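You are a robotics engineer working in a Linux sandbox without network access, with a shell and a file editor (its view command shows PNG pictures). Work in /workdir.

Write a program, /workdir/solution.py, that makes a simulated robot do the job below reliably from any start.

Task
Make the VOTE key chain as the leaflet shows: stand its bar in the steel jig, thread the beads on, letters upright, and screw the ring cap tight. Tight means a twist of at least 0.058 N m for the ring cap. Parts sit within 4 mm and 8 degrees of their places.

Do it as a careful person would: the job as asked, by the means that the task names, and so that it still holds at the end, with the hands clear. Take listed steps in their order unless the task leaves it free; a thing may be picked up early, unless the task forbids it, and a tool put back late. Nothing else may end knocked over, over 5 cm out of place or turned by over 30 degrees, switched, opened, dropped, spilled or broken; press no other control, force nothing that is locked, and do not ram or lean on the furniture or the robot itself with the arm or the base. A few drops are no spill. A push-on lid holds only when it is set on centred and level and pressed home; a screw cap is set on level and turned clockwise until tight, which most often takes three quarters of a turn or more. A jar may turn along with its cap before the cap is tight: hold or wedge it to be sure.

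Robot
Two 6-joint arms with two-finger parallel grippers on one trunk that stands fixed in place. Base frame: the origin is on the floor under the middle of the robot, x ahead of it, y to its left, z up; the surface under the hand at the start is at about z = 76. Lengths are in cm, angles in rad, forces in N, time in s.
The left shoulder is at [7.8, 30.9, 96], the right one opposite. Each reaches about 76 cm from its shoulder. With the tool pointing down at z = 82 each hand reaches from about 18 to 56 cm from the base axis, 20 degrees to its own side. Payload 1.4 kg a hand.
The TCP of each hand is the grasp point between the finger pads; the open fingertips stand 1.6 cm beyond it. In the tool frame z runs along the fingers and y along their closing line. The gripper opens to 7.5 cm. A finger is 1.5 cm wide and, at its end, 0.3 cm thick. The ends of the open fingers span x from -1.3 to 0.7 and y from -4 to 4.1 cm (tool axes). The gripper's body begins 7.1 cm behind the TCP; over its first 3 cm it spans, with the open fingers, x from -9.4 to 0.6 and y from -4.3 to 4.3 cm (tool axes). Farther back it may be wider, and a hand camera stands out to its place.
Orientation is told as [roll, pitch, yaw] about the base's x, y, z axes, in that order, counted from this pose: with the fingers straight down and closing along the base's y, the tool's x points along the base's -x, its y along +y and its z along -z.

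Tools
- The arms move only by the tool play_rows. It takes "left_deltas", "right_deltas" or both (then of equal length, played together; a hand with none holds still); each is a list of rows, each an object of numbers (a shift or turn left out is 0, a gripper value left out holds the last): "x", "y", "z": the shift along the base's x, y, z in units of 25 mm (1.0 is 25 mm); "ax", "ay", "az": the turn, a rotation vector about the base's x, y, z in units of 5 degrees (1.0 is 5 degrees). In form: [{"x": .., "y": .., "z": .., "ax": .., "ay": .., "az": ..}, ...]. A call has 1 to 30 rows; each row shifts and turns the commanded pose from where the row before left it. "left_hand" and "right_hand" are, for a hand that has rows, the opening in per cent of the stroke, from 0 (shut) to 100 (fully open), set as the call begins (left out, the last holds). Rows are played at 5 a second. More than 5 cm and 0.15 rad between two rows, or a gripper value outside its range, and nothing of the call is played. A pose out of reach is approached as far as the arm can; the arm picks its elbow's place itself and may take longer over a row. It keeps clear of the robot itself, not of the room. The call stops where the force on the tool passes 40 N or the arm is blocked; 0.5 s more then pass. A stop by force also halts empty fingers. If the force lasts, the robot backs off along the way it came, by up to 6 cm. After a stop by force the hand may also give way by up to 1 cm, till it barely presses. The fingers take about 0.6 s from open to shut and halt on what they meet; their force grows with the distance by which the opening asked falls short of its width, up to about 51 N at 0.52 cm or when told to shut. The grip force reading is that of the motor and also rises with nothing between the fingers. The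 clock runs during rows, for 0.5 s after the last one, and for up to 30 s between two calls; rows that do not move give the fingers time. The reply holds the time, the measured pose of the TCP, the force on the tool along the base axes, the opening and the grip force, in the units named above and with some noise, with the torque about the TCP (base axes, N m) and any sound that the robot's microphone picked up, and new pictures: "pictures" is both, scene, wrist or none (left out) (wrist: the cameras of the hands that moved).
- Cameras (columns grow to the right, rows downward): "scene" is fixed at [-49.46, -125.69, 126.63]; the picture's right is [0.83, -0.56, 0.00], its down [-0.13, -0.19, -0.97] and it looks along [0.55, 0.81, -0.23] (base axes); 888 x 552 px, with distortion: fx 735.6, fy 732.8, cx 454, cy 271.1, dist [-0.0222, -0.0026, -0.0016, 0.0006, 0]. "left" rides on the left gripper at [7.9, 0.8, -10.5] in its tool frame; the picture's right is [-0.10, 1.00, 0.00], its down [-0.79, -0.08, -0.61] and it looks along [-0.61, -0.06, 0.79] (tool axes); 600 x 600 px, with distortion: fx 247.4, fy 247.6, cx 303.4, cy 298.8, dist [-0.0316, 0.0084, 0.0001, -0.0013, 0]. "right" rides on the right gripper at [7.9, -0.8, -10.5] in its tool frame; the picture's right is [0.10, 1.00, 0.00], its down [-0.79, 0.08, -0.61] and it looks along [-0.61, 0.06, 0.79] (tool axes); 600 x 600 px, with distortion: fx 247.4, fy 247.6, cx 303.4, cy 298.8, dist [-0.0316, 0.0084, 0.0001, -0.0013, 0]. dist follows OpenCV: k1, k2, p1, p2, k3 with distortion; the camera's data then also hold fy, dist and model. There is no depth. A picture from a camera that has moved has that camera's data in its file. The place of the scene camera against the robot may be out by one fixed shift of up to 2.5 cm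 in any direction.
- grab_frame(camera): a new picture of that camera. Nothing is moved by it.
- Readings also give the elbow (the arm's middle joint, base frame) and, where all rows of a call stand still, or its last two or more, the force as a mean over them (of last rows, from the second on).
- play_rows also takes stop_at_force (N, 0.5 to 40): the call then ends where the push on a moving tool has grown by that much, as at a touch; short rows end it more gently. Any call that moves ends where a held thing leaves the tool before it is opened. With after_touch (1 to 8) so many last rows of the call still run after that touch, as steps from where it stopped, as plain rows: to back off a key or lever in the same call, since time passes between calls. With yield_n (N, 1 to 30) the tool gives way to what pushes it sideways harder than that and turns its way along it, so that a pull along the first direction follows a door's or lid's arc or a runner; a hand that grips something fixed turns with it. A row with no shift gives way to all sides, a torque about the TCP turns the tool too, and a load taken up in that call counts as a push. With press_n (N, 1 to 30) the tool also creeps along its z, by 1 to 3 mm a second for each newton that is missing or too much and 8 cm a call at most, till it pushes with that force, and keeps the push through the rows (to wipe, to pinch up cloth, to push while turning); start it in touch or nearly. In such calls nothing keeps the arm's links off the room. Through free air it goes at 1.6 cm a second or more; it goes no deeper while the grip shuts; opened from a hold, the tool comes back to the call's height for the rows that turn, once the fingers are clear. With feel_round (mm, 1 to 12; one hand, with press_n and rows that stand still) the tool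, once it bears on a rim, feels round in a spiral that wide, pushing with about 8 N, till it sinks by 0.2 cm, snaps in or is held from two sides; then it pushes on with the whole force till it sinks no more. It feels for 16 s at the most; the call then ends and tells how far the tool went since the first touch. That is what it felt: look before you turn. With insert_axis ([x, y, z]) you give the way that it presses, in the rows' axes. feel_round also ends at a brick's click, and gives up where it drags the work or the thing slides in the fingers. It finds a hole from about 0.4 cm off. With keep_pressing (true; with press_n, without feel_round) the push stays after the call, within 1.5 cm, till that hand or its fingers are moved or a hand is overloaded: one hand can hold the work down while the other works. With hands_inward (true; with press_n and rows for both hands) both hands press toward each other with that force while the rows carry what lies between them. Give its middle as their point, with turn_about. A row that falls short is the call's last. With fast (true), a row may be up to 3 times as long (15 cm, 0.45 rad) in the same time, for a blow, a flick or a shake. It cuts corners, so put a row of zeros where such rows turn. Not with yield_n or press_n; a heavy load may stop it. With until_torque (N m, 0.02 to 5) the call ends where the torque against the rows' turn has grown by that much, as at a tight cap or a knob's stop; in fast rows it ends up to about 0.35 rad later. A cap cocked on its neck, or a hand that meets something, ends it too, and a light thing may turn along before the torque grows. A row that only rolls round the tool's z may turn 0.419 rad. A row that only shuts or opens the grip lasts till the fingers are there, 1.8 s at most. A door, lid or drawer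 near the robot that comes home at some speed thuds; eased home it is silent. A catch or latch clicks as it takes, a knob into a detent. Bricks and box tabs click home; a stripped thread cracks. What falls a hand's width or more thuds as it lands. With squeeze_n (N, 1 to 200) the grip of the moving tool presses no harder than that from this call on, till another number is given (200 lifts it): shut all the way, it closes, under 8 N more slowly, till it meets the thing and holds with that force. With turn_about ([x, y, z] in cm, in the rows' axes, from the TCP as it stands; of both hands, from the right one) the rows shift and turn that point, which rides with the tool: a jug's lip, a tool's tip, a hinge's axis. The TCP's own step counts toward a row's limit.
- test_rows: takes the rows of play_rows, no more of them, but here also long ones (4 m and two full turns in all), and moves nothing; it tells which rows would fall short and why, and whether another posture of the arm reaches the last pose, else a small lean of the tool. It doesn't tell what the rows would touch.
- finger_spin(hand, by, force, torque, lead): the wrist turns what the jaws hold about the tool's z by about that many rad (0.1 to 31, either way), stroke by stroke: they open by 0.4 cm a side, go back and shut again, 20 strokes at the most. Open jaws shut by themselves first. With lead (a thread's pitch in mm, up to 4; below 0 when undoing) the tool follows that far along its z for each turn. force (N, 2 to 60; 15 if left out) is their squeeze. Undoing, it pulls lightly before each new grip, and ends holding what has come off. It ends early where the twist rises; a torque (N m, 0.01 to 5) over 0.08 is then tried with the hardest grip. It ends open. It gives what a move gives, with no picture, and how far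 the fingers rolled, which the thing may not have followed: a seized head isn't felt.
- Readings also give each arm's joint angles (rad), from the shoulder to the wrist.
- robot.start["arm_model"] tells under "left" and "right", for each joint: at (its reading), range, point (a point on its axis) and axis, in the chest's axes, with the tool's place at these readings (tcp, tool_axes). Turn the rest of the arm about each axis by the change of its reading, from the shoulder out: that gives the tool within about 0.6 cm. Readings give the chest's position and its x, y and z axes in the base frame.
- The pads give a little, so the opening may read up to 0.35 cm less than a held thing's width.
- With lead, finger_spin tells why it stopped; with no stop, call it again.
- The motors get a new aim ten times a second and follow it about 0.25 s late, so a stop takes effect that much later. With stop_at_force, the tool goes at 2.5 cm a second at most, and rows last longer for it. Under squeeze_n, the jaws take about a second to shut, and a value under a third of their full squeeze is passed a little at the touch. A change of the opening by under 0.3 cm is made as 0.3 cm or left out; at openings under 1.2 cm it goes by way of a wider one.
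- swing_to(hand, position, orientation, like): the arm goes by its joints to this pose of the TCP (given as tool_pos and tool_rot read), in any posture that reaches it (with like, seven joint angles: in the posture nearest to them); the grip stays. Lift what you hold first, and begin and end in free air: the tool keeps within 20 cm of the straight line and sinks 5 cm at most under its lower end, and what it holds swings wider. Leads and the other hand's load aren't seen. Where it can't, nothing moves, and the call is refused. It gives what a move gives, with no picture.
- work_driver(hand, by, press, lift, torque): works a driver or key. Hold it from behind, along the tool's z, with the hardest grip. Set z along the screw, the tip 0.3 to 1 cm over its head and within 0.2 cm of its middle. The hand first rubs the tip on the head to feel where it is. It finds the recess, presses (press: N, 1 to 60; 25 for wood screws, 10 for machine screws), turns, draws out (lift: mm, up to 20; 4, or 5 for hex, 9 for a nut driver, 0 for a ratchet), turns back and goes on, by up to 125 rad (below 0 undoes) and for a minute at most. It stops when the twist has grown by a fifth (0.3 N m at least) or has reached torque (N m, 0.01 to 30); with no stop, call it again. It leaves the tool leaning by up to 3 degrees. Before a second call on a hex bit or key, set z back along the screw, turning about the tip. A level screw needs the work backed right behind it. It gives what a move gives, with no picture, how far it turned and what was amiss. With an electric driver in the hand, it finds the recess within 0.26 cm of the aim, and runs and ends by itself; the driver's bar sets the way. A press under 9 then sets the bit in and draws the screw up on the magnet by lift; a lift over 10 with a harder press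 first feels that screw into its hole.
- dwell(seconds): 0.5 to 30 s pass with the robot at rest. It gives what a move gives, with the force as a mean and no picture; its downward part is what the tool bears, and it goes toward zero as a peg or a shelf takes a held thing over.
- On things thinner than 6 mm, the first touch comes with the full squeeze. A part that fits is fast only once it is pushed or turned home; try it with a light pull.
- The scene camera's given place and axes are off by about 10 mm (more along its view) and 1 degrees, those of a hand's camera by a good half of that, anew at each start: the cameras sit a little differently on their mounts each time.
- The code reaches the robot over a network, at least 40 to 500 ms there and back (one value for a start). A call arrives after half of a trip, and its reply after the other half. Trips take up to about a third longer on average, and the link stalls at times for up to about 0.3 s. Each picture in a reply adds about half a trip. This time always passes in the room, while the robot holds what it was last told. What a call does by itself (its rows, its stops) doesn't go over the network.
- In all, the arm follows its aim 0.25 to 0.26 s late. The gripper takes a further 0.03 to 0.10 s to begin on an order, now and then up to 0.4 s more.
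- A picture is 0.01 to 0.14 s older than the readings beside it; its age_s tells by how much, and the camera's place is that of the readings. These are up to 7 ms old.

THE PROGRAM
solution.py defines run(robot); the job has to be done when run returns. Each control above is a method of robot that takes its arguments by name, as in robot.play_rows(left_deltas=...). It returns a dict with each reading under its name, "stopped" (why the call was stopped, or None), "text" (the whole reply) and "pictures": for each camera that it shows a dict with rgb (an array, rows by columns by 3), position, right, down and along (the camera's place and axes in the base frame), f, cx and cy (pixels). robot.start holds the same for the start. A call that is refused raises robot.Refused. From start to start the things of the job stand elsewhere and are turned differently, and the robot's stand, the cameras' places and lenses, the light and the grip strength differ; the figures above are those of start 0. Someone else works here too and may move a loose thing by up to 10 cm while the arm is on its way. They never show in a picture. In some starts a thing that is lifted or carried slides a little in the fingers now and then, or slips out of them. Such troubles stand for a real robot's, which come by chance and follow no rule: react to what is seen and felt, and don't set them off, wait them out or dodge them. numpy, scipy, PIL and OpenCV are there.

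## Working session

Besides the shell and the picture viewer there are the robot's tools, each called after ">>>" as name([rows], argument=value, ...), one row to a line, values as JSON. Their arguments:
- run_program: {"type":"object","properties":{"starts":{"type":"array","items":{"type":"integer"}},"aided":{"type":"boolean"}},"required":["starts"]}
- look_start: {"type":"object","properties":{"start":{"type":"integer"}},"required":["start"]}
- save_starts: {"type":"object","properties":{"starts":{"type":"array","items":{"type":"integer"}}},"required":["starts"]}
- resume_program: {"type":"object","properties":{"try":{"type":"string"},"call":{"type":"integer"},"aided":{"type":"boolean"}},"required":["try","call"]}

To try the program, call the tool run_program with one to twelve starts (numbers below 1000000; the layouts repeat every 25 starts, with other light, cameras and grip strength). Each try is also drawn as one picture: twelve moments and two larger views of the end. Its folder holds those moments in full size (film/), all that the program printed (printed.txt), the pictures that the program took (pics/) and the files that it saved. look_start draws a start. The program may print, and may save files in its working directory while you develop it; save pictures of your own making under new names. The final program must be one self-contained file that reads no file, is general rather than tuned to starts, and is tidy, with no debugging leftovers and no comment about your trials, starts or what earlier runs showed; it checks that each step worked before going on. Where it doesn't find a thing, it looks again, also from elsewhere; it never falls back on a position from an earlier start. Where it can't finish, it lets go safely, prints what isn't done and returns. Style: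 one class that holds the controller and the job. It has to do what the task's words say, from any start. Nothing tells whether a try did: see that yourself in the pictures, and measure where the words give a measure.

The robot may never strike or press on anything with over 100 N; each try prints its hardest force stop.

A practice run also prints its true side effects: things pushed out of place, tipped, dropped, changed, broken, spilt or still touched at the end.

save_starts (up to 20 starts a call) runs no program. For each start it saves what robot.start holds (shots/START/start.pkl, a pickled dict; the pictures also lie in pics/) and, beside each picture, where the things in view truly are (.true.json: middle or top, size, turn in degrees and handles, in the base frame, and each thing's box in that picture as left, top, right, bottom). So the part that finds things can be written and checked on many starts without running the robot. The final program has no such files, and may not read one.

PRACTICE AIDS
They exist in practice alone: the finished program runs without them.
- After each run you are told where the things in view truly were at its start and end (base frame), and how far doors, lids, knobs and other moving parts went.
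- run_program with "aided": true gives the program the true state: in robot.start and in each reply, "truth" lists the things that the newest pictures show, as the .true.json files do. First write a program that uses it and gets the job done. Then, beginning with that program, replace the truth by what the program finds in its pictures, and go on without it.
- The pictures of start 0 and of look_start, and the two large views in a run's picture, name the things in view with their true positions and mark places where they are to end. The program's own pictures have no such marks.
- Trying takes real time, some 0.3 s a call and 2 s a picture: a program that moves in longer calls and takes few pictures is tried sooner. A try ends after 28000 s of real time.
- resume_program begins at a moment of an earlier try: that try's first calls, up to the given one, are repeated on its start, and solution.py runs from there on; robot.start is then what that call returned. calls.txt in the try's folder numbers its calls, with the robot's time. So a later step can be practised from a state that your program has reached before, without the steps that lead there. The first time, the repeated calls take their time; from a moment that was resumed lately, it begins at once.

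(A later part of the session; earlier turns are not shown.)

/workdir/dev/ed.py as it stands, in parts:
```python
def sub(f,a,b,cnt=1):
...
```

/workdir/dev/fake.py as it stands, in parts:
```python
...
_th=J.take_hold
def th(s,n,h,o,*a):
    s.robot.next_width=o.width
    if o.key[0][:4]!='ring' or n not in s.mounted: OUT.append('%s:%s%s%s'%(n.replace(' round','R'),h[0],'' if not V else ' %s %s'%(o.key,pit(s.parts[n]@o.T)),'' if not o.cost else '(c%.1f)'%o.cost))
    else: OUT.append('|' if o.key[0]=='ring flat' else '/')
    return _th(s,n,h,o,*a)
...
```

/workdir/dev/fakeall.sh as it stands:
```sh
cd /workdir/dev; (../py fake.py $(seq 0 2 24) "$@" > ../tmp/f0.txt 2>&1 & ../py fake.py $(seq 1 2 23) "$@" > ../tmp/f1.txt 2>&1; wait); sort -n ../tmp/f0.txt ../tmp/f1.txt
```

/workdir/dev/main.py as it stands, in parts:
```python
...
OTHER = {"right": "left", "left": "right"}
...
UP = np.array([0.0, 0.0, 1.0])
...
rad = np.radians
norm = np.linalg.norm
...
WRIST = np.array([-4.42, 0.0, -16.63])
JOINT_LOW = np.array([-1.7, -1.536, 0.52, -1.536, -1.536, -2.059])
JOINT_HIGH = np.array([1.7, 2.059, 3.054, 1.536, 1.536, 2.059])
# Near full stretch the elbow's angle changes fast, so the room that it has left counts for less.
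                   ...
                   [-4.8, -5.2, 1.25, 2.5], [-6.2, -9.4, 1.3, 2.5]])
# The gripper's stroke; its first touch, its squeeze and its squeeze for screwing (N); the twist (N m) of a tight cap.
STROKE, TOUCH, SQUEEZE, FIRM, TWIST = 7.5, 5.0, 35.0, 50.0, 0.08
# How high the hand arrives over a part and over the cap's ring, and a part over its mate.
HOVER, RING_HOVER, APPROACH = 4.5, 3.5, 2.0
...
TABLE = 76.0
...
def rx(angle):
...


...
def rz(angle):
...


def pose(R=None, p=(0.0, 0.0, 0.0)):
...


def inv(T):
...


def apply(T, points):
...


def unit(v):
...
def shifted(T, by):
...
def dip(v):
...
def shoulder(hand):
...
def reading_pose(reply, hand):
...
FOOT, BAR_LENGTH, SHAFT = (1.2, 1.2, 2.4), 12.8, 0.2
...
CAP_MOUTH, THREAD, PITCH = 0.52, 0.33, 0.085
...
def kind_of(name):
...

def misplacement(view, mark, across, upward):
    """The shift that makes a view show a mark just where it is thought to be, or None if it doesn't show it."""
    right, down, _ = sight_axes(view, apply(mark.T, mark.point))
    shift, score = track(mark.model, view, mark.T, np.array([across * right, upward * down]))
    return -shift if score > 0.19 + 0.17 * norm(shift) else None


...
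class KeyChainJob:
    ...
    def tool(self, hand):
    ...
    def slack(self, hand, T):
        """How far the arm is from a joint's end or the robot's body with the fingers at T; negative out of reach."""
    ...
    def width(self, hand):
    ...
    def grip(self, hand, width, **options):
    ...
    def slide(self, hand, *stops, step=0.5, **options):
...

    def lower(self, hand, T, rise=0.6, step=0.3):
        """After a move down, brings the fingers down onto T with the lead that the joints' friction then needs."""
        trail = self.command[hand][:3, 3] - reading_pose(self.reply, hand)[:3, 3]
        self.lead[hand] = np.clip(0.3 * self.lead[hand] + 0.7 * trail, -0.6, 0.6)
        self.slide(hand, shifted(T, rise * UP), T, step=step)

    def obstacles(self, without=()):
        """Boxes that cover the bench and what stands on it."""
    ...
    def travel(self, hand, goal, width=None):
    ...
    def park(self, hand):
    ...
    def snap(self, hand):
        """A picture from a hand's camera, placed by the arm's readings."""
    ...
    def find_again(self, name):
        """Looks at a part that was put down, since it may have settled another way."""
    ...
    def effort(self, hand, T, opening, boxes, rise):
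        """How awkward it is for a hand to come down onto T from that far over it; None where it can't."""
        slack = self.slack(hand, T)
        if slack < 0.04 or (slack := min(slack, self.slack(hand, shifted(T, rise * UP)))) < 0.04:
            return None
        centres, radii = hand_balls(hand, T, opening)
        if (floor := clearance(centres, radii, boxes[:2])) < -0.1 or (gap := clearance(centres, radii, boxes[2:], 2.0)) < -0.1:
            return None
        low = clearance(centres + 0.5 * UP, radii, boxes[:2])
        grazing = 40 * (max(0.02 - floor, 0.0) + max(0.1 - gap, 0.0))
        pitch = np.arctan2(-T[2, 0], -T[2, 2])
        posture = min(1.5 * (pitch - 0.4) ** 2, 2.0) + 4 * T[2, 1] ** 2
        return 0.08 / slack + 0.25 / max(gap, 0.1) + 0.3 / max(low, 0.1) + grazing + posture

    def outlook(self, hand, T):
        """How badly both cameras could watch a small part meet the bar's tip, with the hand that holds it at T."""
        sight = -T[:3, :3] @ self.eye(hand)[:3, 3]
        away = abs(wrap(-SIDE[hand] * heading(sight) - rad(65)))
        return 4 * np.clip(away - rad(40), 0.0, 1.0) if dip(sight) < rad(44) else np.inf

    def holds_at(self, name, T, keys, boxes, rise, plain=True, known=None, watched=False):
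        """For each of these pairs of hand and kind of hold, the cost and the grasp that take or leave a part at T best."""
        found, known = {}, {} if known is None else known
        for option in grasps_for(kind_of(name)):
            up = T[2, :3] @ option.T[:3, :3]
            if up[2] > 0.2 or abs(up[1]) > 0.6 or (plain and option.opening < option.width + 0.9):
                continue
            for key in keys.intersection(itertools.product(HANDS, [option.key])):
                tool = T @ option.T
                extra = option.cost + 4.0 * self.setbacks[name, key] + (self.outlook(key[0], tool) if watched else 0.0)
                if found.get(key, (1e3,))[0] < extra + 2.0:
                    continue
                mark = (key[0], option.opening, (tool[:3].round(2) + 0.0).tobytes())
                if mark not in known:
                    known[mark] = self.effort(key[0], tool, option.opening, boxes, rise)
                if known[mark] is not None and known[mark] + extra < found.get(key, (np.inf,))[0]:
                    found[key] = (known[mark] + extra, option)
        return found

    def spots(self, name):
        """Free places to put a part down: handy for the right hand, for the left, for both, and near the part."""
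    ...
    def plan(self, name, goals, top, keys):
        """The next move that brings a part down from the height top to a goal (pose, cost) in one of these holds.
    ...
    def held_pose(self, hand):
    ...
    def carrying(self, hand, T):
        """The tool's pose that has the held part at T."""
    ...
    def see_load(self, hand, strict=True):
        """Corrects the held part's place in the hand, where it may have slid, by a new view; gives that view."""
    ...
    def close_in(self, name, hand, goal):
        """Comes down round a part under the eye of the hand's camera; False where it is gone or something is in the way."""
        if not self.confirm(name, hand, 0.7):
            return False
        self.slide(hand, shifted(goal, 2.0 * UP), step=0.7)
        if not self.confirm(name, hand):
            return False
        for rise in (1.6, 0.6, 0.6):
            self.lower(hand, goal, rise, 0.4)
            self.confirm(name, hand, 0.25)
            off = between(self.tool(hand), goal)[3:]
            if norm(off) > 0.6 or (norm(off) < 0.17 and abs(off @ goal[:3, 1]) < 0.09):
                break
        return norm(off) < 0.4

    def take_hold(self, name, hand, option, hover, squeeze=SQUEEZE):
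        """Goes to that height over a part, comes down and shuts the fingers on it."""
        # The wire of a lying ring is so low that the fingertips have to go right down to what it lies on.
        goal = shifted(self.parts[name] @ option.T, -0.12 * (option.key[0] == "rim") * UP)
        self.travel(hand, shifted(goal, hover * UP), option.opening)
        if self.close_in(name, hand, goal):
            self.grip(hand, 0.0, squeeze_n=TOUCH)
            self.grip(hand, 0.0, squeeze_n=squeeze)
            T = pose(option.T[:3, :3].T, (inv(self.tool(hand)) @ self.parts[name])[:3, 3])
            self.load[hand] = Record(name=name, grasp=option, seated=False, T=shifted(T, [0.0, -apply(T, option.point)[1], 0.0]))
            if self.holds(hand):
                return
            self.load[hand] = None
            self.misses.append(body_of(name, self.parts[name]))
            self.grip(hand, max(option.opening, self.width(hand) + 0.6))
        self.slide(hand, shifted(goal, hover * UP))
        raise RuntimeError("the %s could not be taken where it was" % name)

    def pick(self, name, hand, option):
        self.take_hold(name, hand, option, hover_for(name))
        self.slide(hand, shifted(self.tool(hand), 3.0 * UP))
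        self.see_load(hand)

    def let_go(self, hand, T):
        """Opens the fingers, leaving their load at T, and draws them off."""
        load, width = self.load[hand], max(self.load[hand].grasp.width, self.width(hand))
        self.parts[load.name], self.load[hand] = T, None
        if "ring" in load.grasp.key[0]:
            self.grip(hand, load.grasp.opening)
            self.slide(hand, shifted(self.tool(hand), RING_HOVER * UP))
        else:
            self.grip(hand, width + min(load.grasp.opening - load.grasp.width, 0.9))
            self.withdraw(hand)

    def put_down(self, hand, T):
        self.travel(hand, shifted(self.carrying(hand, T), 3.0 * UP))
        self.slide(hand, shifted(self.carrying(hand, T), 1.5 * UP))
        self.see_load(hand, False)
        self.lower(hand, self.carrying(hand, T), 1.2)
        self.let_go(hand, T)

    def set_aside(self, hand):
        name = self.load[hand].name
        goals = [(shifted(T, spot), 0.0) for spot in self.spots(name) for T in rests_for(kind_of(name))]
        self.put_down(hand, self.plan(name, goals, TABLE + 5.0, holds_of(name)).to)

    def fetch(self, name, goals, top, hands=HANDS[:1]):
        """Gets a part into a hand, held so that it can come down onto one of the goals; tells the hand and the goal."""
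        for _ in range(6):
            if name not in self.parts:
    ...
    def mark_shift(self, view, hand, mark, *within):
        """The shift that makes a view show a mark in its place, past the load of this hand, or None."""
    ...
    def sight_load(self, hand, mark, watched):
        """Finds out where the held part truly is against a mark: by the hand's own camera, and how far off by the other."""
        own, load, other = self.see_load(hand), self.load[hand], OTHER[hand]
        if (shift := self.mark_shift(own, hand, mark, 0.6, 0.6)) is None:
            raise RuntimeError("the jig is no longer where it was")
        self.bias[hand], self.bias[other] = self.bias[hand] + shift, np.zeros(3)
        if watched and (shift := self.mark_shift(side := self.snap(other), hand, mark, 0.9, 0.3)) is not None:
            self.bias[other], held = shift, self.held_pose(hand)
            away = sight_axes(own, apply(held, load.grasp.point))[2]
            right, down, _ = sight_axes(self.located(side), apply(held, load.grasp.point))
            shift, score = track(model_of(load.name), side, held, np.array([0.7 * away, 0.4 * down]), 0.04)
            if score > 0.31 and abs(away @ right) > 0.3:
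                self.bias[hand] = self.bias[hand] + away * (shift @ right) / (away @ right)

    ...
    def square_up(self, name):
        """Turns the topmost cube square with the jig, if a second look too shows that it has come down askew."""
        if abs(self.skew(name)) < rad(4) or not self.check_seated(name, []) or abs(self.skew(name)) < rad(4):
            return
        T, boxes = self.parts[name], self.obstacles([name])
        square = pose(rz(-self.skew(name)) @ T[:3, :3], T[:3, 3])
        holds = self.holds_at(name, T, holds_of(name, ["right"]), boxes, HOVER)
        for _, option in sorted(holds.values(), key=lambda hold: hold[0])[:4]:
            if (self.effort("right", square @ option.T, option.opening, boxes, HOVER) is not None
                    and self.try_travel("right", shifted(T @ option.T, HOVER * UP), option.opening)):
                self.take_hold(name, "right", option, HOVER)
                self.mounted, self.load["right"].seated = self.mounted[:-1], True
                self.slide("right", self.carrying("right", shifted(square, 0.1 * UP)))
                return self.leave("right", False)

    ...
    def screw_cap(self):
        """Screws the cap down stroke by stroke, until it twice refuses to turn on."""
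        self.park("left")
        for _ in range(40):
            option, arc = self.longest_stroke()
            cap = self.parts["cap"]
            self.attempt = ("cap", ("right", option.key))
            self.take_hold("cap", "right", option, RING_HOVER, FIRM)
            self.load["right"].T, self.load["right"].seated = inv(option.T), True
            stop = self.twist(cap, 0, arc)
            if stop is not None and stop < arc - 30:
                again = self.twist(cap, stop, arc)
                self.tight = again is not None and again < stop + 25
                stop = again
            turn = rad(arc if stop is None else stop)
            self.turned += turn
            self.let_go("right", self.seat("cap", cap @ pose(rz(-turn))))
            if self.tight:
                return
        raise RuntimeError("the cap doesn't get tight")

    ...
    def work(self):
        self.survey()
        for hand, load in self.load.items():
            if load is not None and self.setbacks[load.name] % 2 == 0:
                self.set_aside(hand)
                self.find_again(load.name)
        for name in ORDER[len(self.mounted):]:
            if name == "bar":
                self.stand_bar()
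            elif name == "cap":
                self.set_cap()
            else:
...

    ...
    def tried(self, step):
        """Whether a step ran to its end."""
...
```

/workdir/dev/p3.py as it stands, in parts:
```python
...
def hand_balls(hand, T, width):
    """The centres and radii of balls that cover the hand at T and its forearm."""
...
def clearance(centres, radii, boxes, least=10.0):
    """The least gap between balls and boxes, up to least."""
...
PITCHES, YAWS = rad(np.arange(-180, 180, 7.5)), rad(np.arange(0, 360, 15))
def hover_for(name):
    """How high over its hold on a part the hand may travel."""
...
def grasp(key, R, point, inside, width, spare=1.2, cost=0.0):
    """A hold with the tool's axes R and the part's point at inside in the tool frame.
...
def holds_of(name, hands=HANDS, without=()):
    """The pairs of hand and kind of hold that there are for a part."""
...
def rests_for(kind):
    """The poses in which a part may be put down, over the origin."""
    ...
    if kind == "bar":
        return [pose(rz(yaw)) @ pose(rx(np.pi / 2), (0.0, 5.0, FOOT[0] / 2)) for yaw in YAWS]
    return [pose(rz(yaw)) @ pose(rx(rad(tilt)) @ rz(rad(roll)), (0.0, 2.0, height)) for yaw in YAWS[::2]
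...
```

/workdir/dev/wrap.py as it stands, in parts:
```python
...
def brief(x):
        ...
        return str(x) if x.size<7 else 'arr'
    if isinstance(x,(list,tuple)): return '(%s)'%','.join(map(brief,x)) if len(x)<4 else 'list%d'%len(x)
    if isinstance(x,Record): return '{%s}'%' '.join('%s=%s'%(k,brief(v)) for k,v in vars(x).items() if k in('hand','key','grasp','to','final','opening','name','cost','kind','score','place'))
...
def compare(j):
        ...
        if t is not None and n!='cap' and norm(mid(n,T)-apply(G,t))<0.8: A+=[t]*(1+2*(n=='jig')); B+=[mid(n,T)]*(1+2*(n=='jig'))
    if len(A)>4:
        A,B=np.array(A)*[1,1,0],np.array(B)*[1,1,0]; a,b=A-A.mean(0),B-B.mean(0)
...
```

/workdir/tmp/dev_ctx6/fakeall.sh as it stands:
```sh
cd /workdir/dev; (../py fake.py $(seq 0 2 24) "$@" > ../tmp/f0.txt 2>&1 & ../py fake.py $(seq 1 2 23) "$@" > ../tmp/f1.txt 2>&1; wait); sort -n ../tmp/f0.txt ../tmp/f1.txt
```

```bash
cd /workdir/dev; cat > ../tmp/e14.py <<'E'
from ed import *
sub('p1.py','''JOINT_LOW = np.array([-1.7, -1.536, 0.52, -1.536, -1.536, -2.059])
JOINT_HIGH = np.array([1.7, 2.059, 3.054, 1.536, 1.536, 2.059])''','''JOINT_LOW = np.array([-1.7, -1.5, 0.52, -1.48, -1.5, -2.05])
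JOINT_HIGH = np.array([1.7, 2.0, 3.0, 1.48, 1.5, 2.05])''')
sub('p1.py','''# The gripper's stroke; its first touch, its squeeze and its squeeze for screwing (N); the twist (N m) of a tight cap.
STROKE, TOUCH, SQUEEZE, FIRM, TWIST = 7.5, 5.0, 35.0, 50.0, 0.08''','''# The gripper's stroke; its touch, and its squeeze across a ring, on a part and for screwing (N); a tight cap's twist (N m).
STROKE, TOUCH, LIGHT, SQUEEZE, FIRM, TWIST = 7.5, 5.0, 18.0, 35.0, 50.0, 0.08''')
sub('p2.py','''def misplacement(view, mark, across, upward):''','''def misplacement(view, mark, across, upward, least=0.19):''')
sub('p2.py','''score > 0.19 + 0.17 * norm(shift)''','''score > least + 0.17 * norm(shift)''')
sub('p3.py','''        return [pose(rz(yaw)) @ pose(rx(np.pi / 2), (0.0, 5.0, FOOT[0] / 2)) for yaw in YAWS]''',
'''        return [pose(rz(yaw)) for yaw in YAWS[:6]]''')
sub('p4.py','''    def lower(self, hand, T, rise=0.6, step=0.3):
        """After a move down, brings the fingers down onto T with the lead that the joints' friction then needs."""
        trail = self.command[hand][:3, 3] - reading_pose(self.reply, hand)[:3, 3]
        self.lead[hand] = np.clip(0.3 * self.lead[hand] + 0.7 * trail, -0.6, 0.6)
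''','''    def lower(self, hand, T, rise=0.6, step=0.3, landed=False):
        """After a move down, brings the fingers down onto T with the lead that the joints' friction then needs."""
        trail = self.command[hand][:3, 3] - reading_pose(self.reply, hand)[:3, 3]
        self.lead[hand] = np.clip(self.lead[hand] + [0.7, 0.7, 0.0 if landed else 0.7] * (trail - self.lead[hand]), -0.6, 0.6)
''')
sub('p6.py','''boxes[:2])) < -0.1 or''','''boxes[:2])) < -0.2 or''')
sub('p6.py','''        return 4 * np.clip(away - rad(40), 0.0, 1.0) if dip(sight) < rad(44) else np.inf''',
'''        return 4 * np.clip(away - rad(40), 0.0, 1.0) + 4 * (T[2, 0] > 0.5) if dip(sight) < rad(44) else np.inf''')
sub('p6.py','''                tool = T @ option.T
''','''                tool = shifted(T @ option.T, 0.3 * UP * (plain and option.key[0] == "rim"))
''')
sub('p6.py','''        for rise in (1.6, 0.6, 0.6):
            self.lower(hand, goal, rise, 0.4)
''','''        for again in (False, True, True):
            self.lower(hand, goal, 0.6 if again else 1.6, 0.4, again)
''')
sub('p6.py','''            if norm(off) > 0.6 or (norm(off) < 0.17 and abs(off @ goal[:3, 1]) < 0.09):
                break
        return norm(off) < 0.4
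''','''            if norm(off) > 0.7 or (norm(off * [1.0, 1.0, 0.6]) < 0.16 and abs(off @ goal[:3, 1]) < 0.09):
                break
        return norm(off * [1.0, 1.0, 0.7]) < 0.4
''')
sub('p6.py','''    def take_hold(self, name, hand, option, hover, squeeze=SQUEEZE):
        """Goes to that height over a part, comes down and shuts the fingers on it."""
        # The wire of a lying ring is so low that the fingertips have to go right down to what it lies on.
        goal = shifted(self.parts[name] @ option.T, -0.12 * (option.key[0] == "rim") * UP)
''','''    def take_hold(self, name, hand, option, hover, squeeze):
        """Goes to that height over a part, comes down and shuts the fingers on it."""
        # For a hold on the cap with their very tips, the fingers have to go right down to what it lies on.
        by_tips = name == "cap" and apply(inv(option.T), option.point)[2] > 1.3
        goal = shifted(self.parts[name] @ option.T, -0.12 * by_tips * UP)
''')
sub('p6.py','''        self.take_hold(name, hand, option, hover_for(name))
''','''        self.take_hold(name, hand, option, hover_for(name), LIGHT if option.key[0] == "rim" else SQUEEZE)
''')
sub('p6.py','''            self.grip(hand, load.grasp.opening)
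            self.slide(hand, shifted(self.tool(hand), RING_HOVER * UP))
''','''            self.grip(hand, load.grasp.opening)
            over = shifted(self.tool(hand), RING_HOVER * UP)
            inward = unit((shoulder(hand) - over[:3, 3]) * [1, 1, 0])
            self.slide(hand, shifted(over, 0.7 * inward * (self.slack(hand, over) < 0.06)))
''')
sub('p6.py','''    def put_down(self, hand, T):
        self.travel(hand, shifted(self.carrying(hand, T), 3.0 * UP))
        self.slide(hand, shifted(self.carrying(hand, T), 1.5 * UP))
        self.see_load(hand, False)
        self.lower(hand, self.carrying(hand, T), 1.2)
        self.let_go(hand, T)

    def set_aside(self, hand):
        name = self.load[hand].name
        goals = [(shifted(T, spot), 0.0) for spot in self.spots(name) for T in rests_for(kind_of(name))]
        self.put_down(hand, self.plan(name, goals, TABLE + 5.0, holds_of(name)).to)
''','''    def put_down(self, hand, T):
        """Lowers the held part to T, or as near as the fingertips let it come, and lets go."""
        self.travel(hand, shifted(self.carrying(hand, T), 3.0 * UP))
        self.slide(hand, shifted(self.carrying(hand, T), 1.5 * UP))
        self.see_load(hand, False)
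        floor = clearance(*hand_balls(hand, self.carrying(hand, T), self.width(hand)), self.obstacles()[:2], 0.0)
        self.lower(hand, shifted(self.carrying(hand, T), -floor * UP), 1.2)
        self.let_go(hand, T)

    def set_aside(self, hand):
        load = self.load[hand]
        rests = [shifted(T, spot) for spot in self.spots(load.name) for T in rests_for(kind_of(load.name))]
        goals = [(shifted(T, rise * UP), 10 * rise) for T in rests for rise in (0.0, 0.4, 0.8)]
        self.put_down(hand, self.plan(load.name, goals, TABLE + 5.0, {(hand, load.grasp.key)}).to)
''')
sub('p7.py','''        own, load, other = self.see_load(hand), self.load[hand], OTHER[hand]
        if (shift := self.mark_shift(own, hand, mark, 0.6, 0.6)) is None:
            raise RuntimeError("the jig is no longer where it was")
        self.bias[hand], self.bias[other] = self.bias[hand] + shift, np.zeros(3)
        if watched and (shift := self.mark_shift(side := self.snap(other), hand, mark, 0.9, 0.3)) is not None:
            self.bias[other], held = shift, self.held_pose(hand)
''','''        own, load, other = self.see_load(hand), self.load[hand], OTHER[hand]
        self.bias[other] = np.zeros(3)
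        across = self.mark_shift(side := self.snap(other), hand, mark, 0.9, 0.3) if watched else None
        if (shift := self.mark_shift(own, hand, mark, 0.6, 0.6, 0.19 if across is None else 0.08)) is None:
            raise RuntimeError("the jig is no longer where it was")
        self.bias[hand] = self.bias[hand] + shift
        if across is not None:
            self.bias[other], held = across, self.held_pose(hand)
''')
sub('p7.py','''self.take_hold(name, "right", option, HOVER)''','''self.take_hold(name, "right", option, HOVER, SQUEEZE)''')
sub('p7.py','''        """Screws the cap down stroke by stroke, until it twice refuses to turn on."""
        self.park("left")
''','''        """Screws the cap down stroke by stroke until it refuses to turn on; early in the thread it has to do so thrice."""
        self.park("left")
        refusals = 0
''')
sub('p7.py','''                self.tight = again is not None and again < stop + 25
                stop = again
            turn = rad(arc if stop is None else stop)
            self.turned += turn
''','''                refusals += again is not None and again < stop + 25
                stop = again
            turn, refusals = (rad(arc), 0) if stop is None else (rad(stop), refusals)
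            self.turned += turn
            self.tight = refusals >= (1 if PITCH * self.turned / (2 * np.pi) > 0.75 * THREAD else 3)
''')
sub('p7.py','''            if load is not None and self.setbacks[load.name] % 2 == 0:
                self.set_aside(hand)
                self.find_again(load.name)
''','''            if load is not None and self.setbacks[load.name] % 2 == 0 and self.tried(lambda: self.set_aside(hand)):
                self.find_again(load.name)
''')
sub('wrap.py','''    if len(A)>4:''','''    if len(A)>4 and np.ptp(np.array(A)[:,:2],axis=0).max()>8:''')
sub('wrap.py','''if len(x)<4 else''','''if len(x)<4 or isinstance(x[0],str) else''')
sub('fake.py',"def th(s,n,h,o,*a):","def th(s,n,h,o,*a):")
E
PYTHONPATH=/workdir/dev python3 ../tmp/e14.py; bash build.sh; grep -n "JOINT_LOW\|reaches" main.py | head
```

```text
28:JOINT_LOW = np.array([-1.7, -1.5, 0.52, -1.48, -1.5, -2.05])
929:    middles, reaches = np.array([T[:3, 3] for T, _ in boxes]).reshape(-1, 3), [half @ half for _, half in boxes]
930:    bounds = norm(middles - np.clip(middles, low, high), axis=1) - np.sqrt(reaches)
1119:        least = -1.0 if q is None else min(((q - JOINT_LOW) * LOW_WEIGHT).min(), (JOINT_HIGH - q).min())
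1272:            vias = np.clip(vias, JOINT_LOW + 0.1 / LOW_WEIGHT, JOINT_HIGH - 0.1)
1894:                def reaches(turn):
1900:                arc = max(itertools.takewhile(reaches, range(0, most + 1, 10)), default=0)
```

```bash
cd /workdir; (bash dev/fakeall.sh > tmp/fall.txt 2>&1 &); sleep 570; cat tmp/f0.txt tmp/f1.txt | cut -c1-260
```

```text
0 ok bar:r [p30] firstR:r [p45] E:r [p38] T:r [p30] O:r [p30] V:r [p23] lastR:r [p23] cap:r(c2.0) WD-0.03 cap:l [p90] WD-0.02 ||||||||| calls201 rows1863 slack0.04 body1.2 103s
2 ok bar:r [p30] firstR:r [p45] E:r [p38] T:r T:r [p23] O:r [p45] V:r [p30] lastR:r(c0.5) [p30] cap:l(c0.5) [p98] WD-0.10 /|/|/|/|/|/|/|/| calls256 rows1986 slack0.08 body1.0 108s
4 ok bar:r [p30] firstR:r [p53] E:r [p38] T:r [p45] O:r [p45] V:r(c1.5) [p45] lastR:r [p23] cap:l(c2.0) [p98] WD-0.12 |/|/|/|/|/|/|/|/ calls242 rows1870 slack0.06 body1.5 109s
6 ok bar:r [p23] firstR:r [p45] E:r E:r [p53] T:r [p23] O:r(c0.8) [p23] V:r [p60] lastR:r [p15] cap:l cap:l [p82] ||||||||| calls216 rows2073 slack0.04 body2.0 119s
1 ok bar:r [p30] firstR:r [p53] E:l E:r [p38] T:r [p60] O:r [p52] V:r [p38] lastR:r [p38] cap:l [p90] /|/|/|/|/|/|/|/| calls258 rows2013 slack0.06 body3.0 98s
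3 ok bar:r [p37] firstR:r [p45] E:r(c0.8) [p45] T:r [p75] O:l O:r [p30] V:r [p30] lastR:l(c0.5) lastR:r [p68] cap:l(c2.0) WD-0.03 cap:l [p90] |/|/|/|/|/|/|/|/| calls293 rows2161 slack0.07 body3.0 168s
5 ok bar:r [p30] firstR:r [p53] E:l E:r [p38] T:r(c0.5) [p38] O:r O:r [p15] V:r [p30] lastR:r [p30] cap:r [p90] ||||||||/ calls216 rows1916 slack0.03 body0.5 127s
7 ok bar:r [p30] firstR:r [p45] E:r [p38] T:l T:r [p60] O:r [p45] V:r(c1.5) [p68] lastR:r [p22] cap:r [p30] |||||||| calls196 rows1760 slack0.06 body2.7 116s
```

```bash
sleep 575; cd /workdir; cat tmp/f0.txt tmp/f1.txt | wc -l
```

```text
21
```

```bash
sleep 420; cd /workdir; sort -n tmp/f0.txt tmp/f1.txt | tail -n +9 | cut -c1-260; pgrep -f fake.py
```

```text
8 ok bar:r [p30] firstR:r [p45] E:r [p38] T:l T:r [p30] O:l O:r [p68] V:r [p15] lastR:r [p60] cap:l cap:l [p90] WD-0.02 /|/|/|/|/|/|/|/| calls285 rows2221 slack0.04 body3.0 146s
9 ok bar:r [p30] firstR:r [p52] E:r [p38] T:r [p30] O:l O:r [p30] V:r [p30] lastR:r [p30] cap:r(c2.0) [p82] /|||||||| calls199 rows1850 slack0.06 body3.0 108s
10 ok bar:r [p30] firstR:r [p53] E:r [p38] T:r T:r [p23] O:l O:r [p23] V:l(c0.8) V:r [p23] lastR:r [p30] cap:r(c2.0) [p82] /|/|/|/|/|/|/|/| calls285 rows2192 slack0.08 body3.0 116s
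11 ok bar:r [p30] firstR:r [p45] E:r [p38] T:l(c0.8) T:r [p30] O:r(c0.8) [p38] V:r(c0.8) [p23] lastR:r [p15] cap:l(c2.0) [p90] WD-0.07 |||||||| calls200 rows1732 slack0.07 body3.0 118s
12 ok bar:r [p30] firstR:r [p53] E:r E:r [p68] T:r [p38] O:r [p38] V:r [p23] lastR:r [p30] cap:r(c3.5) WD-0.11 cap:l [p82] |/|/|/|/|/|||| calls254 rows2137 slack0.05 body3.0 109s
13 ok bar:r [p38] firstR:r [p53] E:r [p38] T:r(c1.5) [p38] O:l O:r [p68] V:r [p45] lastR:r(c0.5) [p60] cap:l(c3.0) WD-0.05 cap:l [p82] |/|/|/|/|/|/|/|/| calls278 rows2043 slack0.05 body3.0 98s
14 ok bar:r [p38] firstR:r [p52] E:r [p45] T:l T:r [p23] O:r(c0.8) [p68] V:r [p38] lastR:r [p38] cap:r [p82] /|/|/|/|/|/|/|/| calls258 rows1914 slack0.11 body3.0 94s
15 ok bar:r [p30] firstR:r [p45] E:r [p38] T:r(c1.5) [p45] O:l O:r [p30] V:r [p30] lastR:r [p38] cap:r [p82] /|/|/|/|/|/|/|/| calls256 rows1981 slack0.09 body3.0 98s
16 ok bar:r [p30] firstR:r [p45] E:r [p38] T:r [p45] O:r [p38] V:r [p45] lastR:r [p45] cap:l(c3.0) WD-0.05 cap:l [p82] ||||||||| calls198 rows1804 slack0.08 body3.0 95s
17 ok bar:r [p30] firstR:l firstR:r [p53] E:r [p38] T:r [p45] O:l O:r [p30] V:r [p38] lastR:r [p23] cap:r [p90] /|/|/|/|/|/|/|/| calls267 rows2107 slack0.06 body3.0 167s
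18 ok bar:r [p38] firstR:r [p45] E:r [p38] T:r [p45] O:r [p45] V:r [p53] lastR:r [p38] cap:r(c3.0) WD-0.05 cap:r [p82] /|/|/|/|/|/|/|/| calls254 rows1993 slack0.09 body3.0 99s
19 ok bar:r [p30] firstR:r [p45] E:r [p38] T:r(c0.8) [p23] O:r [p45] V:r [p30] lastR:r [p38] cap:l [p82] ||||||||| calls185 rows1762 slack0.05 body3.0 90s
20 ok bar:r [p30] firstR:r [p45] E:r(c0.8) [p45] T:r(c1.5) [p23] O:r [p68] V:r [p30] lastR:r [p23] cap:l [p82] ||||||||| calls188 rows1812 slack0.03 body3.0 88s
21 ok bar:r [p30] firstR:r [p53] E:r [p30] T:r [p53] O:r [p38] V:l V:r [p38] lastR:r [p30] cap:r(c2.0) WD-0.09 cap:r [p90] WD-0.02 |/|/|/|/|/|/|/|/| calls277 rows2281 slack0.03 body3.0 84s
22 ok bar:r [p30] firstR:r [p45] E:r [p38] T:r [p38] O:l(c0.5) O:r [p45] V:r [p30] lastR:r lastR:r [p68] cap:r(c0.5) [p90] WD-0.10 /|/|/|/|/|/|/|/| calls270 rows2204 slack0.03 body3.0 118s
23 ok bar:r [p38] firstR:r [p45] E:r [p45] T:r [p68] O:l O:r [p30] V:r [p45] lastR:l lastR:r [p30] cap:l(c0.5) [p82] |/|/|/|/|/|/|/|/ calls270 rows2111 slack0.06 body3.0 112s
24 ok bar:r [p30] firstR:r [p45] E:r [p38] T:r(c0.8) [p30] O:l O:r [p30] V:r(c0.8) [p23] lastR:r [p38] cap:r(c2.0) [p90] WD-0.06 |/|/|/|/|/|/|/|/| calls266 rows2054 slack0.06 body3.0 91s
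```

>>> run_program(starts=[4,5,7,9,11,14], aided=true)

```text
start 4: the program ran to its end; ended at 1340 s after 591 calls; force stops 0; side effects: none; picture: runs/032_start4/film.png
truly, at the start (base frame, cm): beading jig middle [47.5, -15.0, 77.1], turned -90.0 degrees; key chain bar middle [48.6, -3.8, 83.2], turned -90.0 degrees; round bead middle [39.9, 0.5, 76.7], turned -114.0 degrees; gold e bead middle [39.0, 14.6, 76.8], turned 29.0 degrees; red t bead middle [43.4, 15.8, 77.6], turned -85.0 degrees; silver o bead middle [50.1, 13.1, 77.6], turned 104.0 degrees; blue v bead middle [52.2, 19.2, 76.8], turned 136.0 degrees; round bead middle [44.5, -7.7, 76.7], turned 150.0 degrees; ring cap middle [49.9, 0.7, 77.3], turned 12.0 degrees; bead board middle [46.0, 6.0, 77.0], turned -90.0 degrees; key chain leaflet middle [61.0, -5.0, 90.5], turned -90.0 degrees
truly, at the end (base frame, cm): beading jig middle [47.5, -15.0, 77.1], turned -90.0 degrees; key chain bar middle [47.5, -15.0, 83.2], turned -92.0 degrees; round bead middle [47.5, -15.1, 79.9], turned -31.0 degrees; gold e bead middle [47.5, -15.0, 81.4], turned 90.0 degrees; red t bead middle [47.5, -15.0, 83.1], turned 0.0 degrees; silver o bead middle [47.5, -15.0, 84.8], turned 179.0 degrees; blue v bead middle [47.5, -15.0, 86.5], turned 174.0 degrees; round bead middle [47.5, -15.0, 88.1], turned 139.0 degrees; ring cap middle [47.5, -15.0, 90.9], turned 133.0 degrees; stir stick middle [48.4, 58.2, 76.1], turned -94.0 degrees; stir stick middle [51.6, 59.0, 76.1], turned -89.0 degrees; stir stick middle [54.8, 58.2, 76.1], turned -92.0 degrees; stir stick middle [58.0, 59.0, 76.1], turned -87.0 degrees; silver key clip middle [45.5, -76.1, 76.2], turned -90.0 degrees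; mixing cup middle [70.0, 50.0, 80.3], turned -90.0 degrees; coaster mould middle [70.0, -43.5, 76.8], turned -90.0 degrees
truly, parts that move: kitchen scale tare button slides from 0 (shut) to 2 (open) mm: -0 at the start, -0 to -0 on the way, -0 at the end; charm mould right edge turns from 0 (shut) to 80 (open) degrees: -0 at the start, -0 to -0 on the way, -0 at the end; letter mould left edge turns from 0 (shut) to 80 (open) degrees: 0 at the start, 0 to 0 on the way, 0 at the end; charm mould left edge turns from 0 (shut) to 80 (open) degrees: 0 at the start, 0 to 0 on the way, 0 at the end; letter mould right edge turns from 0 (shut) to 80 (open) degrees: 0 at the start, 0 to 0 on the way, 0 at the end
mounted 8 tight True
calls 591 t 1340 cpu 243

start 5: the program ran to its end; ended at 985 s after 515 calls; force stops 0; side effects: none; picture: runs/032_start5/film.png
truly, at the start (base frame, cm): beading jig middle [44.6, -14.7, 77.1], turned 44.0 degrees; key chain bar middle [48.6, -3.8, 83.2], turned -90.0 degrees; round bead middle [39.8, 7.1, 76.7], turned -3.0 degrees; gold e bead middle [51.9, 19.7, 76.8], turned 32.0 degrees; red t bead middle [41.3, 20.0, 76.8], turned -120.0 degrees; silver o bead middle [38.9, 1.9, 76.8], turned -83.0 degrees; blue v bead middle [44.2, 0.4, 77.6], turned 160.0 degrees; round bead middle [45.3, -5.9, 77.5], turned 163.0 degrees; ring cap middle [41.2, -6.7, 76.7], turned 79.0 degrees; bead board middle [46.0, 6.0, 77.0], turned -90.0 degrees; key chain leaflet middle [61.0, -5.0, 90.5], turned -90.0 degrees; kitchen scale tare button middle [65.9, 26.5, 77.9], slid to -0.0 (shut 0.0, open 0.2)
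truly, at the end (base frame, cm): beading jig middle [44.6, -14.7, 77.1], turned 44.0 degrees; key chain bar middle [44.6, -14.7, 83.2], turned -138.0 degrees; round bead middle [44.6, -14.7, 88.1], turned 51.0 degrees; gold e bead middle [44.6, -14.7, 81.4], turned -45.0 degrees; red t bead middle [44.5, -14.7, 83.1], turned -137.0 degrees; silver o bead middle [44.6, -14.8, 84.8], turned -136.0 degrees; blue v bead middle [44.6, -14.8, 86.5], turned 133.0 degrees; round bead middle [44.6, -14.8, 79.9], turned -136.0 degrees; ring cap middle [44.6, -14.7, 90.9], turned -54.0 degrees; kitchen scale tare button middle [65.9, 26.5, 77.9], slid to -0.0 (shut 0.0, open 0.2); silver key clip middle [45.5, -76.1, 76.2], turned -90.0 degrees; bead board middle [46.0, 6.0, 77.0], turned -90.0 degrees; brass key clip middle [44.5, -80.6, 76.2], turned -90.0 degrees
truly, parts that move: kitchen scale tare button slides from 0 (shut) to 2 (open) mm: -0 at the start, -0 to -0 on the way, -0 at the end; charm mould right edge turns from 0 (shut) to 80 (open) degrees: -0 at the start, -0 to -0 on the way, -0 at the end; letter mould left edge turns from 0 (shut) to 80 (open) degrees: 0 at the start, 0 to 0 on the way, 0 at the end; letter mould right edge turns from 0 (shut) to 80 (open) degrees: 0 at the start, 0 to 0 on the way, 0 at the end; charm mould left edge turns from 0 (shut) to 80 (open) degrees: 0 at the start, 0 to 0 on the way, 0 at the end
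Trouble: the E is not to be found.
mounted 8 tight True
calls 515 t 985 cpu 258

start 7: the program ran to its end; ended at 1053 s after 433 calls; force stops 0; side effects: none; picture: runs/032_start7/film.png
truly, at the start (base frame, cm): beading jig middle [41.6, -7.6, 77.1], turned -79.0 degrees; key chain bar middle [43.6, 1.2, 83.2], turned -90.0 degrees; round bead middle [34.6, 13.7, 76.7], turned 117.0 degrees; gold e bead middle [37.4, 17.3, 77.6], turned -105.0 degrees; red t bead middle [49.4, 21.8, 76.8], turned -105.0 degrees; silver o bead middle [42.6, 17.9, 77.6], turned -78.0 degrees; blue v bead middle [42.6, 24.3, 77.3], turned -47.0 degrees; round bead middle [38.4, 8.0, 77.5], turned -90.0 degrees; ring cap middle [38.4, 1.2, 78.9], turned -90.0 degrees; bead board middle [41.0, 11.0, 77.0], turned -90.0 degrees; key chain leaflet middle [54.4, -3.0, 90.5], turned -90.0 degrees; silver key clip middle [40.5, -71.1, 76.2], turned -90.0 degrees; kitchen scale tare button middle [60.9, 31.5, 77.9], slid to -0.0 (shut 0.0, open 0.2); brass key clip middle [39.5, -75.6, 76.2], turned -90.0 degrees; art brush middle [59.5, -59.0, 76.5], turned -88.0 degrees; coaster mould middle [65.0, -38.5, 76.8], turned -90.0 degrees
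truly, at the end (base frame, cm): beading jig middle [41.6, -7.6, 77.1], turned -79.0 degrees; key chain bar middle [41.6, -7.6, 83.2], turned -79.0 degrees; round bead middle [41.6, -7.7, 88.1], turned 142.0 degrees; gold e bead middle [41.7, -7.6, 81.4], turned -78.0 degrees; red t bead middle [41.6, -7.6, 83.1], turned 12.0 degrees; silver o bead middle [41.6, -7.7, 84.8], turned 14.0 degrees; blue v bead middle [41.6, -7.7, 86.5], turned 13.0 degrees; round bead middle [41.7, -7.7, 79.9], turned -29.0 degrees; ring cap middle [41.6, -7.6, 90.9], turned -120.0 degrees; stir stick middle [43.4, 63.2, 76.1], turned -94.0 degrees; stir stick middle [46.6, 64.0, 76.1], turned -89.0 degrees; stir stick middle [49.8, 63.2, 76.1], turned -92.0 degrees; silver key clip middle [40.5, -71.1, 76.2], turned -90.0 degrees; kitchen scale tare button middle [60.9, 31.5, 77.9], slid to -0.0 (shut 0.0, open 0.2); stir stick middle [53.0, 64.0, 76.1], turned -87.0 degrees; bead board middle [41.0, 11.0, 77.0], turned -90.0 degrees
truly, parts that move: kitchen scale tare button slides from 0 (shut) to 2 (open) mm: -0 at the start, -0 to -0 on the way, -0 at the end; charm mould right edge turns from 0 (shut) to 80 (open) degrees: -0 at the start, -0 to -0 on the way, -0 at the end; letter mould left edge turns from 0 (shut) to 80 (open) degrees: 0 at the start, 0 to 0 on the way, 0 at the end; letter mould right edge turns from 0 (shut) to 80 (open) degrees: 0 at the start, 0 to 0 on the way, 0 at the end
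mounted 8 tight True
calls 433 t 1053 cpu 188

start 9: the program ran to its end; ended at 951 s after 425 calls; force stops 0; side effects: none; picture: runs/032_start9/film.png
truly, at the start (base frame, cm): beading jig middle [47.6, -16.7, 77.1], turned -111.0 degrees; key chain bar middle [48.6, -3.8, 83.2], turned -90.0 degrees; round bead middle [46.8, 12.4, 77.5], turned -69.0 degrees; gold e bead middle [48.6, 3.0, 77.6], turned -102.0 degrees; red t bead middle [39.1, 12.7, 76.8], turned 34.0 degrees; silver o bead middle [47.9, 19.7, 76.8], turned 76.0 degrees; blue v bead middle [39.7, 3.6, 76.8], turned 113.0 degrees; round bead middle [40.1, -7.4, 76.7], turned -170.0 degrees; ring cap middle [40.0, -2.3, 76.6], turned -178.0 degrees; bead board middle [46.0, 6.0, 77.0], turned -90.0 degrees; key chain leaflet middle [61.0, -5.0, 90.5], turned -90.0 degrees; kitchen scale tare button middle [65.9, 26.5, 77.9], slid to -0.0 (shut 0.0, open 0.2)
truly, at the end (base frame, cm): beading jig middle [47.6, -16.7, 77.1], turned -111.0 degrees; key chain bar middle [47.6, -16.7, 83.2], turned -112.0 degrees; round bead middle [47.6, -16.7, 79.9], turned -2.0 degrees; gold e bead middle [47.6, -16.8, 81.4], turned -110.0 degrees; red t bead middle [47.6, -16.7, 83.1], turned 71.0 degrees; silver o bead middle [47.6, -16.7, 84.8], turned -18.0 degrees; blue v bead middle [47.6, -16.7, 86.5], turned 161.0 degrees; round bead middle [47.6, -16.7, 88.1], turned -98.0 degrees; ring cap middle [47.6, -16.7, 90.9], turned 111.0 degrees; silver key clip middle [45.5, -76.1, 76.2], turned -90.0 degrees; coaster mould middle [70.0, -43.5, 76.8], turned -90.0 degrees; bead board middle [46.2, 5.9, 77.0], turned -89.0 degrees
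truly, parts that move: kitchen scale tare button slides from 0 (shut) to 2 (open) mm: -0 at the start, -0 to -0 on the way, -0 at the end; charm mould right edge turns from 0 (shut) to 80 (open) degrees: -0 at the start, -0 to -0 on the way, -0 at the end; letter mould left edge turns from 0 (shut) to 80 (open) degrees: 0 at the start, 0 to 0 on the way, 0 at the end; charm mould left edge turns from 0 (shut) to 80 (open) degrees: 0 at the start, 0 to 0 on the way, 0 at the end
mounted 8 tight True
calls 425 t 951 cpu 182

start 11: the program ran to its end; ended at 910 s after 448 calls; force stops 0; side effects: none; picture: runs/032_start11/film.png
truly, at the start (base frame, cm): beading jig middle [38.6, -9.5, 77.1], turned 3.0 degrees; key chain bar middle [43.6, 1.2, 83.2], turned -90.0 degrees; round bead middle [39.0, 19.6, 77.5], turned 43.0 degrees; gold e bead middle [41.1, 8.9, 77.6], turned 135.0 degrees; red t bead middle [40.1, 24.7, 76.8], turned 36.0 degrees; silver o bead middle [36.0, 25.0, 76.8], turned 148.0 degrees; blue v bead middle [34.7, 8.8, 76.8], turned -41.0 degrees; round bead middle [40.6, 1.2, 77.5], turned -116.0 degrees; ring cap middle [34.9, -2.1, 76.5], turned 4.0 degrees; bead board middle [41.0, 11.0, 77.0], turned -90.0 degrees; key chain leaflet middle [56.0, 0.0, 90.5], turned -90.0 degrees; kitchen scale tare button middle [60.9, 31.5, 77.9], slid to -0.0 (shut 0.0, open 0.2); letter mould left edge middle [69.3, 16.6, 76.5], turned to 0.0 degrees (shut 0.0, open 80.0); letter mould middle [69.5, 10.0, 76.5], turned -90.0 degrees
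truly, at the end (base frame, cm): beading jig middle [38.6, -9.5, 77.1], turned 3.0 degrees; key chain bar middle [38.6, -9.5, 83.2], turned -88.0 degrees; round bead middle [38.7, -9.5, 79.9], turned 66.0 degrees; gold e bead middle [38.6, -9.5, 81.4], turned -177.0 degrees; red t bead middle [38.6, -9.5, 83.1], turned -177.0 degrees; silver o bead middle [38.6, -9.5, 84.8], turned -179.0 degrees; blue v bead middle [38.6, -9.5, 86.5], turned 2.0 degrees; round bead middle [38.6, -9.5, 88.1], turned -16.0 degrees; ring cap middle [38.6, -9.5, 90.9], turned -63.0 degrees; silver key clip middle [40.5, -71.1, 76.2], turned -90.0 degrees; bead board middle [40.9, 11.1, 77.0], turned -90.0 degrees; art brush middle [59.5, -59.0, 76.5], turned -88.0 degrees; brass key clip middle [39.5, -75.6, 76.2], turned -90.0 degrees; coaster mould middle [65.0, -38.5, 76.8], turned -90.0 degrees; rough glitter coaster middle [66.8, -55.5, 76.4], turned -90.0 degrees; sanding block middle [55.0, -73.5, 77.5], turned 0.0 degrees
truly, parts that move: kitchen scale tare button slides from 0 (shut) to 2 (open) mm: -0 at the start, -0 to -0 on the way, -0 at the end; letter mould left edge turns from 0 (shut) to 80 (open) degrees: 0 at the start, 0 to 0 on the way, 0 at the end; charm mould right edge turns from 0 (shut) to 80 (open) degrees: -0 at the start, -0 to -0 on the way, -0 at the end; letter mould right edge turns from 0 (shut) to 80 (open) degrees: 0 at the start, 0 to 0 on the way, 0 at the end
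mounted 8 tight True
calls 448 t 910 cpu 204

start 14: the program ran to its end; ended at 1165 s after 527 calls; force stops 0; side effects: none; picture: runs/032_start14/film.png
truly, at the start (base frame, cm): beading jig middle [45.4, -9.5, 77.1], turned 39.0 degrees; key chain bar middle [46.9, 6.6, 83.2], turned -90.0 degrees; round bead middle [51.7, 6.8, 76.7], turned -6.0 degrees; gold e bead middle [51.7, 14.5, 76.8], turned 143.0 degrees; red t bead middle [41.4, 28.8, 77.6], turned 73.0 degrees; silver o bead middle [46.8, 26.2, 77.6], turned -76.0 degrees; blue v bead middle [44.4, 17.9, 77.6], turned -36.0 degrees; round bead middle [40.1, 2.0, 76.7], turned 164.0 degrees; ring cap middle [38.3, 14.0, 77.0], turned -98.0 degrees; bead board middle [44.2, 16.4, 77.0], turned -90.0 degrees; key chain leaflet middle [61.0, 5.0, 90.5], turned -90.0 degrees; kitchen scale tare button middle [65.9, 36.5, 77.9], slid to -0.0 (shut 0.0, open 0.2)
truly, at the end (base frame, cm): beading jig middle [45.4, -9.5, 77.1], turned 39.0 degrees; key chain bar middle [45.4, -9.5, 83.2], turned -141.0 degrees; round bead middle [45.4, -9.6, 79.9], turned 24.0 degrees; gold e bead middle [45.4, -9.5, 81.4], turned 133.0 degrees; red t bead middle [45.4, -9.6, 83.1], turned -138.0 degrees; silver o bead middle [45.4, -9.6, 84.8], turned -47.0 degrees; blue v bead middle [45.4, -9.6, 86.5], turned -48.0 degrees; round bead middle [45.4, -9.6, 88.1], turned 146.0 degrees; ring cap middle [45.4, -9.5, 90.9], turned 128.0 degrees; silver key clip middle [45.5, -66.1, 76.2], turned -90.0 degrees; bead board middle [44.5, 16.4, 77.0], turned -90.0 degrees; brass key clip middle [44.5, -70.6, 76.2], turned -90.0 degrees; art brush middle [64.5, -54.0, 76.5], turned -88.0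 degrees; kitchen scale tare button middle [65.9, 36.5, 77.9], slid to -0.0 (shut 0.0, open 0.2); sanding block middle [60.0, -68.5, 77.5], turned 0.0 degrees
truly, parts that move: kitchen scale tare button slides from 0 (shut) to 2 (open) mm: -0 at the start, -0 to -0 on the way, -0 at the end; letter mould left edge turns from 0 (shut) to 80 (open) degrees: 0 at the start, 0 to 0 on the way, 0 at the end; charm mould right edge turns from 0 (shut) to 80 (open) degrees: -0 at the start, -0 to -0 on the way, -0 at the end; letter mould right edge turns from 0 (shut) to 80 (open) degrees: 0 at the start, 0 to 0 on the way, 0 at the end; charm mould left edge turns from 0 (shut) to 80 (open) degrees: 0 at the start, 0 to 0 on the way, 0 at the end
mounted 8 tight True
calls 527 t 1165 cpu 197
```

```bash
cd /workdir; python3 dev/yaws.py 032_start4 032_start5 032_start7 032_start9 032_start11 032_start14; grep -a '!!' runs/032_start*/log.txt | cut -c1-200; grep -a 'ERR' runs/032_start*/log.txt | cut -c1-230
```

```text
032_start4
   175 jig[47.5 -15.] y-90 bar+0
   227 jig[47.5 -15.] y-90 bar+0 E+3
   256 jig[47.5 -15.] y-90 bar+0 E+3 T+4
   288 jig[47.5 -15.] y-90 bar+0 E+3 T+4 O+2
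   317 jig[47.5 -15.] y-90 bar+0 E+3 T+3 O+2 V-2
   375 jig[47.5 -15.] y-90 bar+0 E+3 T+4 O+2 V-2
   590 jig[47.5 -15.] y-90 bar-2 E+0 T+0 O-1 V-6
032_start5
   87 jig[44.6 -14.7] y44 bar+0
   237 jig[44.6 -14.7] y44 bar+0 E+3
   266 jig[44.6 -14.7] y44 bar+0 E+3 T+3
   313 jig[44.6 -14.7] y44 bar+0 E+3 T+1 O+3
   340 jig[44.6 -14.7] y44 bar+0 E+3 T+1 O+3 V+2
   389 jig[44.6 -14.7] y44 bar+0 E+3 T+1 O+2 V+2
   514 jig[44.6 -14.7] y44 bar-2 E+1 T-1 O+0 V-1
032_start7
   93 jig[41.6 -7.6] y-79 bar+0
   148 jig[41.6 -7.6] y-79 bar+0 E+2
   211 jig[41.6 -7.6] y-79 bar+0 E+2 T+0
   236 jig[41.6 -7.6] y-79 bar+0 E+2 T+2 O+3
   267 jig[41.6 -7.6] y-79 bar+0 E+2 T+2 O+3 V+2
   320 jig[41.6 -7.6] y-79 bar+0 E+2 T+2 O+4 V+2
   432 jig[41.6 -7.6] y-79 bar+0 E+1 T+1 O+3 V+2
032_start9
   84 jig[47.6 -16.7] y-111 bar+0
   136 jig[47.6 -16.7] y-111 bar+0 E+2
   173 jig[47.6 -16.7] y-111 bar+0 E+2 T+3
   233 jig[47.6 -16.7] y-111 bar+0 E+2 T+3 O+4
   258 jig[47.6 -16.7] y-111 bar+0 E+2 T+3 O+4 V+3
   424 jig[47.6 -16.7] y-111 bar-1 E+1 T+2 O+3 V+2
032_start11
   89 jig[38.6 -9.5] y3 bar+0
   124 jig[38.6 -9.5] y3 bar+1
   145 jig[38.6 -9.5] y3 bar+1 E+2
   194 jig[38.6 -9.5] y3 bar+1 E+2 T+2
   237 jig[38.6 -9.5] y3 bar+0 E+2 T+2 O+0
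   269 jig[38.6 -9.5] y3 bar+1 E+2 T+2 O+0 V+1
   447 jig[38.6 -9.5] y3 bar-1 E+0 T+0 O-2 V-1
032_start14
   89 jig[45.4 -9.5] y39 bar+0
   135 jig[45.4 -9.5] y39 bar+0 E+22
   162 jig[45.4 -9.5] y39 bar+0 E+3
   209 jig[45.4 -9.5] y39 bar+0 E+3 T+3
   235 jig[45.4 -9.5] y39 bar+0 E+3 T+3 O+3
   267 jig[45.4 -9.5] y39 bar+0 E+3 T+3 O+3 V+3
   526 jig[45.4 -9.5] y39 bar+0 E+4 T+3 O+4 V+3
runs/032_start5/log.txt: 141  288.2 c133.0    !! RuntimeError('the E is not to be found') @ thread>fetch
runs/032_start11/log.txt:  64  120.7 c 93.0  ERR mm jig [0 0 0] bar [ 0  0 -1] first round [0 0 0] O [0 0 0] E [0 0 1] V [0 0 1] cap [0 1 1] T [0 0 0] last round [0 0 0]
runs/032_start14/log.txt:  64  137.4 c 77.1  ERR mm jig [0 0 0] bar [0 0 0] first round [0 0 0] last round [0 1 1] cap [0 1 0] V [0 0 1] E [0 0 1] T [0 0 0] O [0 0 0]
runs/032_start4/log.txt: 144  370.0 c148.3  ERR mm jig [0 0 0] bar [0 0 0] first round [0 0 0] last round [0 0 1] cap [0 0 0] E [0 0 1] V [0 1 1] T [0 0 1] O [0 0 0]
runs/032_start5/log.txt:  64  112.2 c 86.5  ERR mm jig [0 0 0] bar [ 0  0 -1] first round [0 0 1] last round [0 0 0] cap [0 0 0] O [0 0 1] E [0 0 0] T [0 0 1] V [0 0 1]
runs/032_start5/log.txt: 212  400.5 c196.5  ERR mm bar [0 0 0] first round [0 0 0] jig [0 0 0] last round [0 0 0] cap [ 0  0 -1] O [0 0 1] T [0 0 0] V [0 0 1] E [0 0 1]
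runs/032_start7/log.txt:  64  154.7 c 82.9  ERR mm jig [0 0 0] bar [0 0 0] first round [0 0 0] last round [0 0 0] T [0 0 1] O [0 0 0] V [0 0 0] E [0 0 1] cap [ 0 -1  0]
runs/032_start9/log.txt:  64  127.6 c 77.5  ERR mm jig [ 0 -1  0] bar [0 0 0] first round [0 0 0] last round [0 0 1] cap [0 0 1] O [0 1 1] T [0 0 1] V [-1  0  1] E [0 0 1]
```

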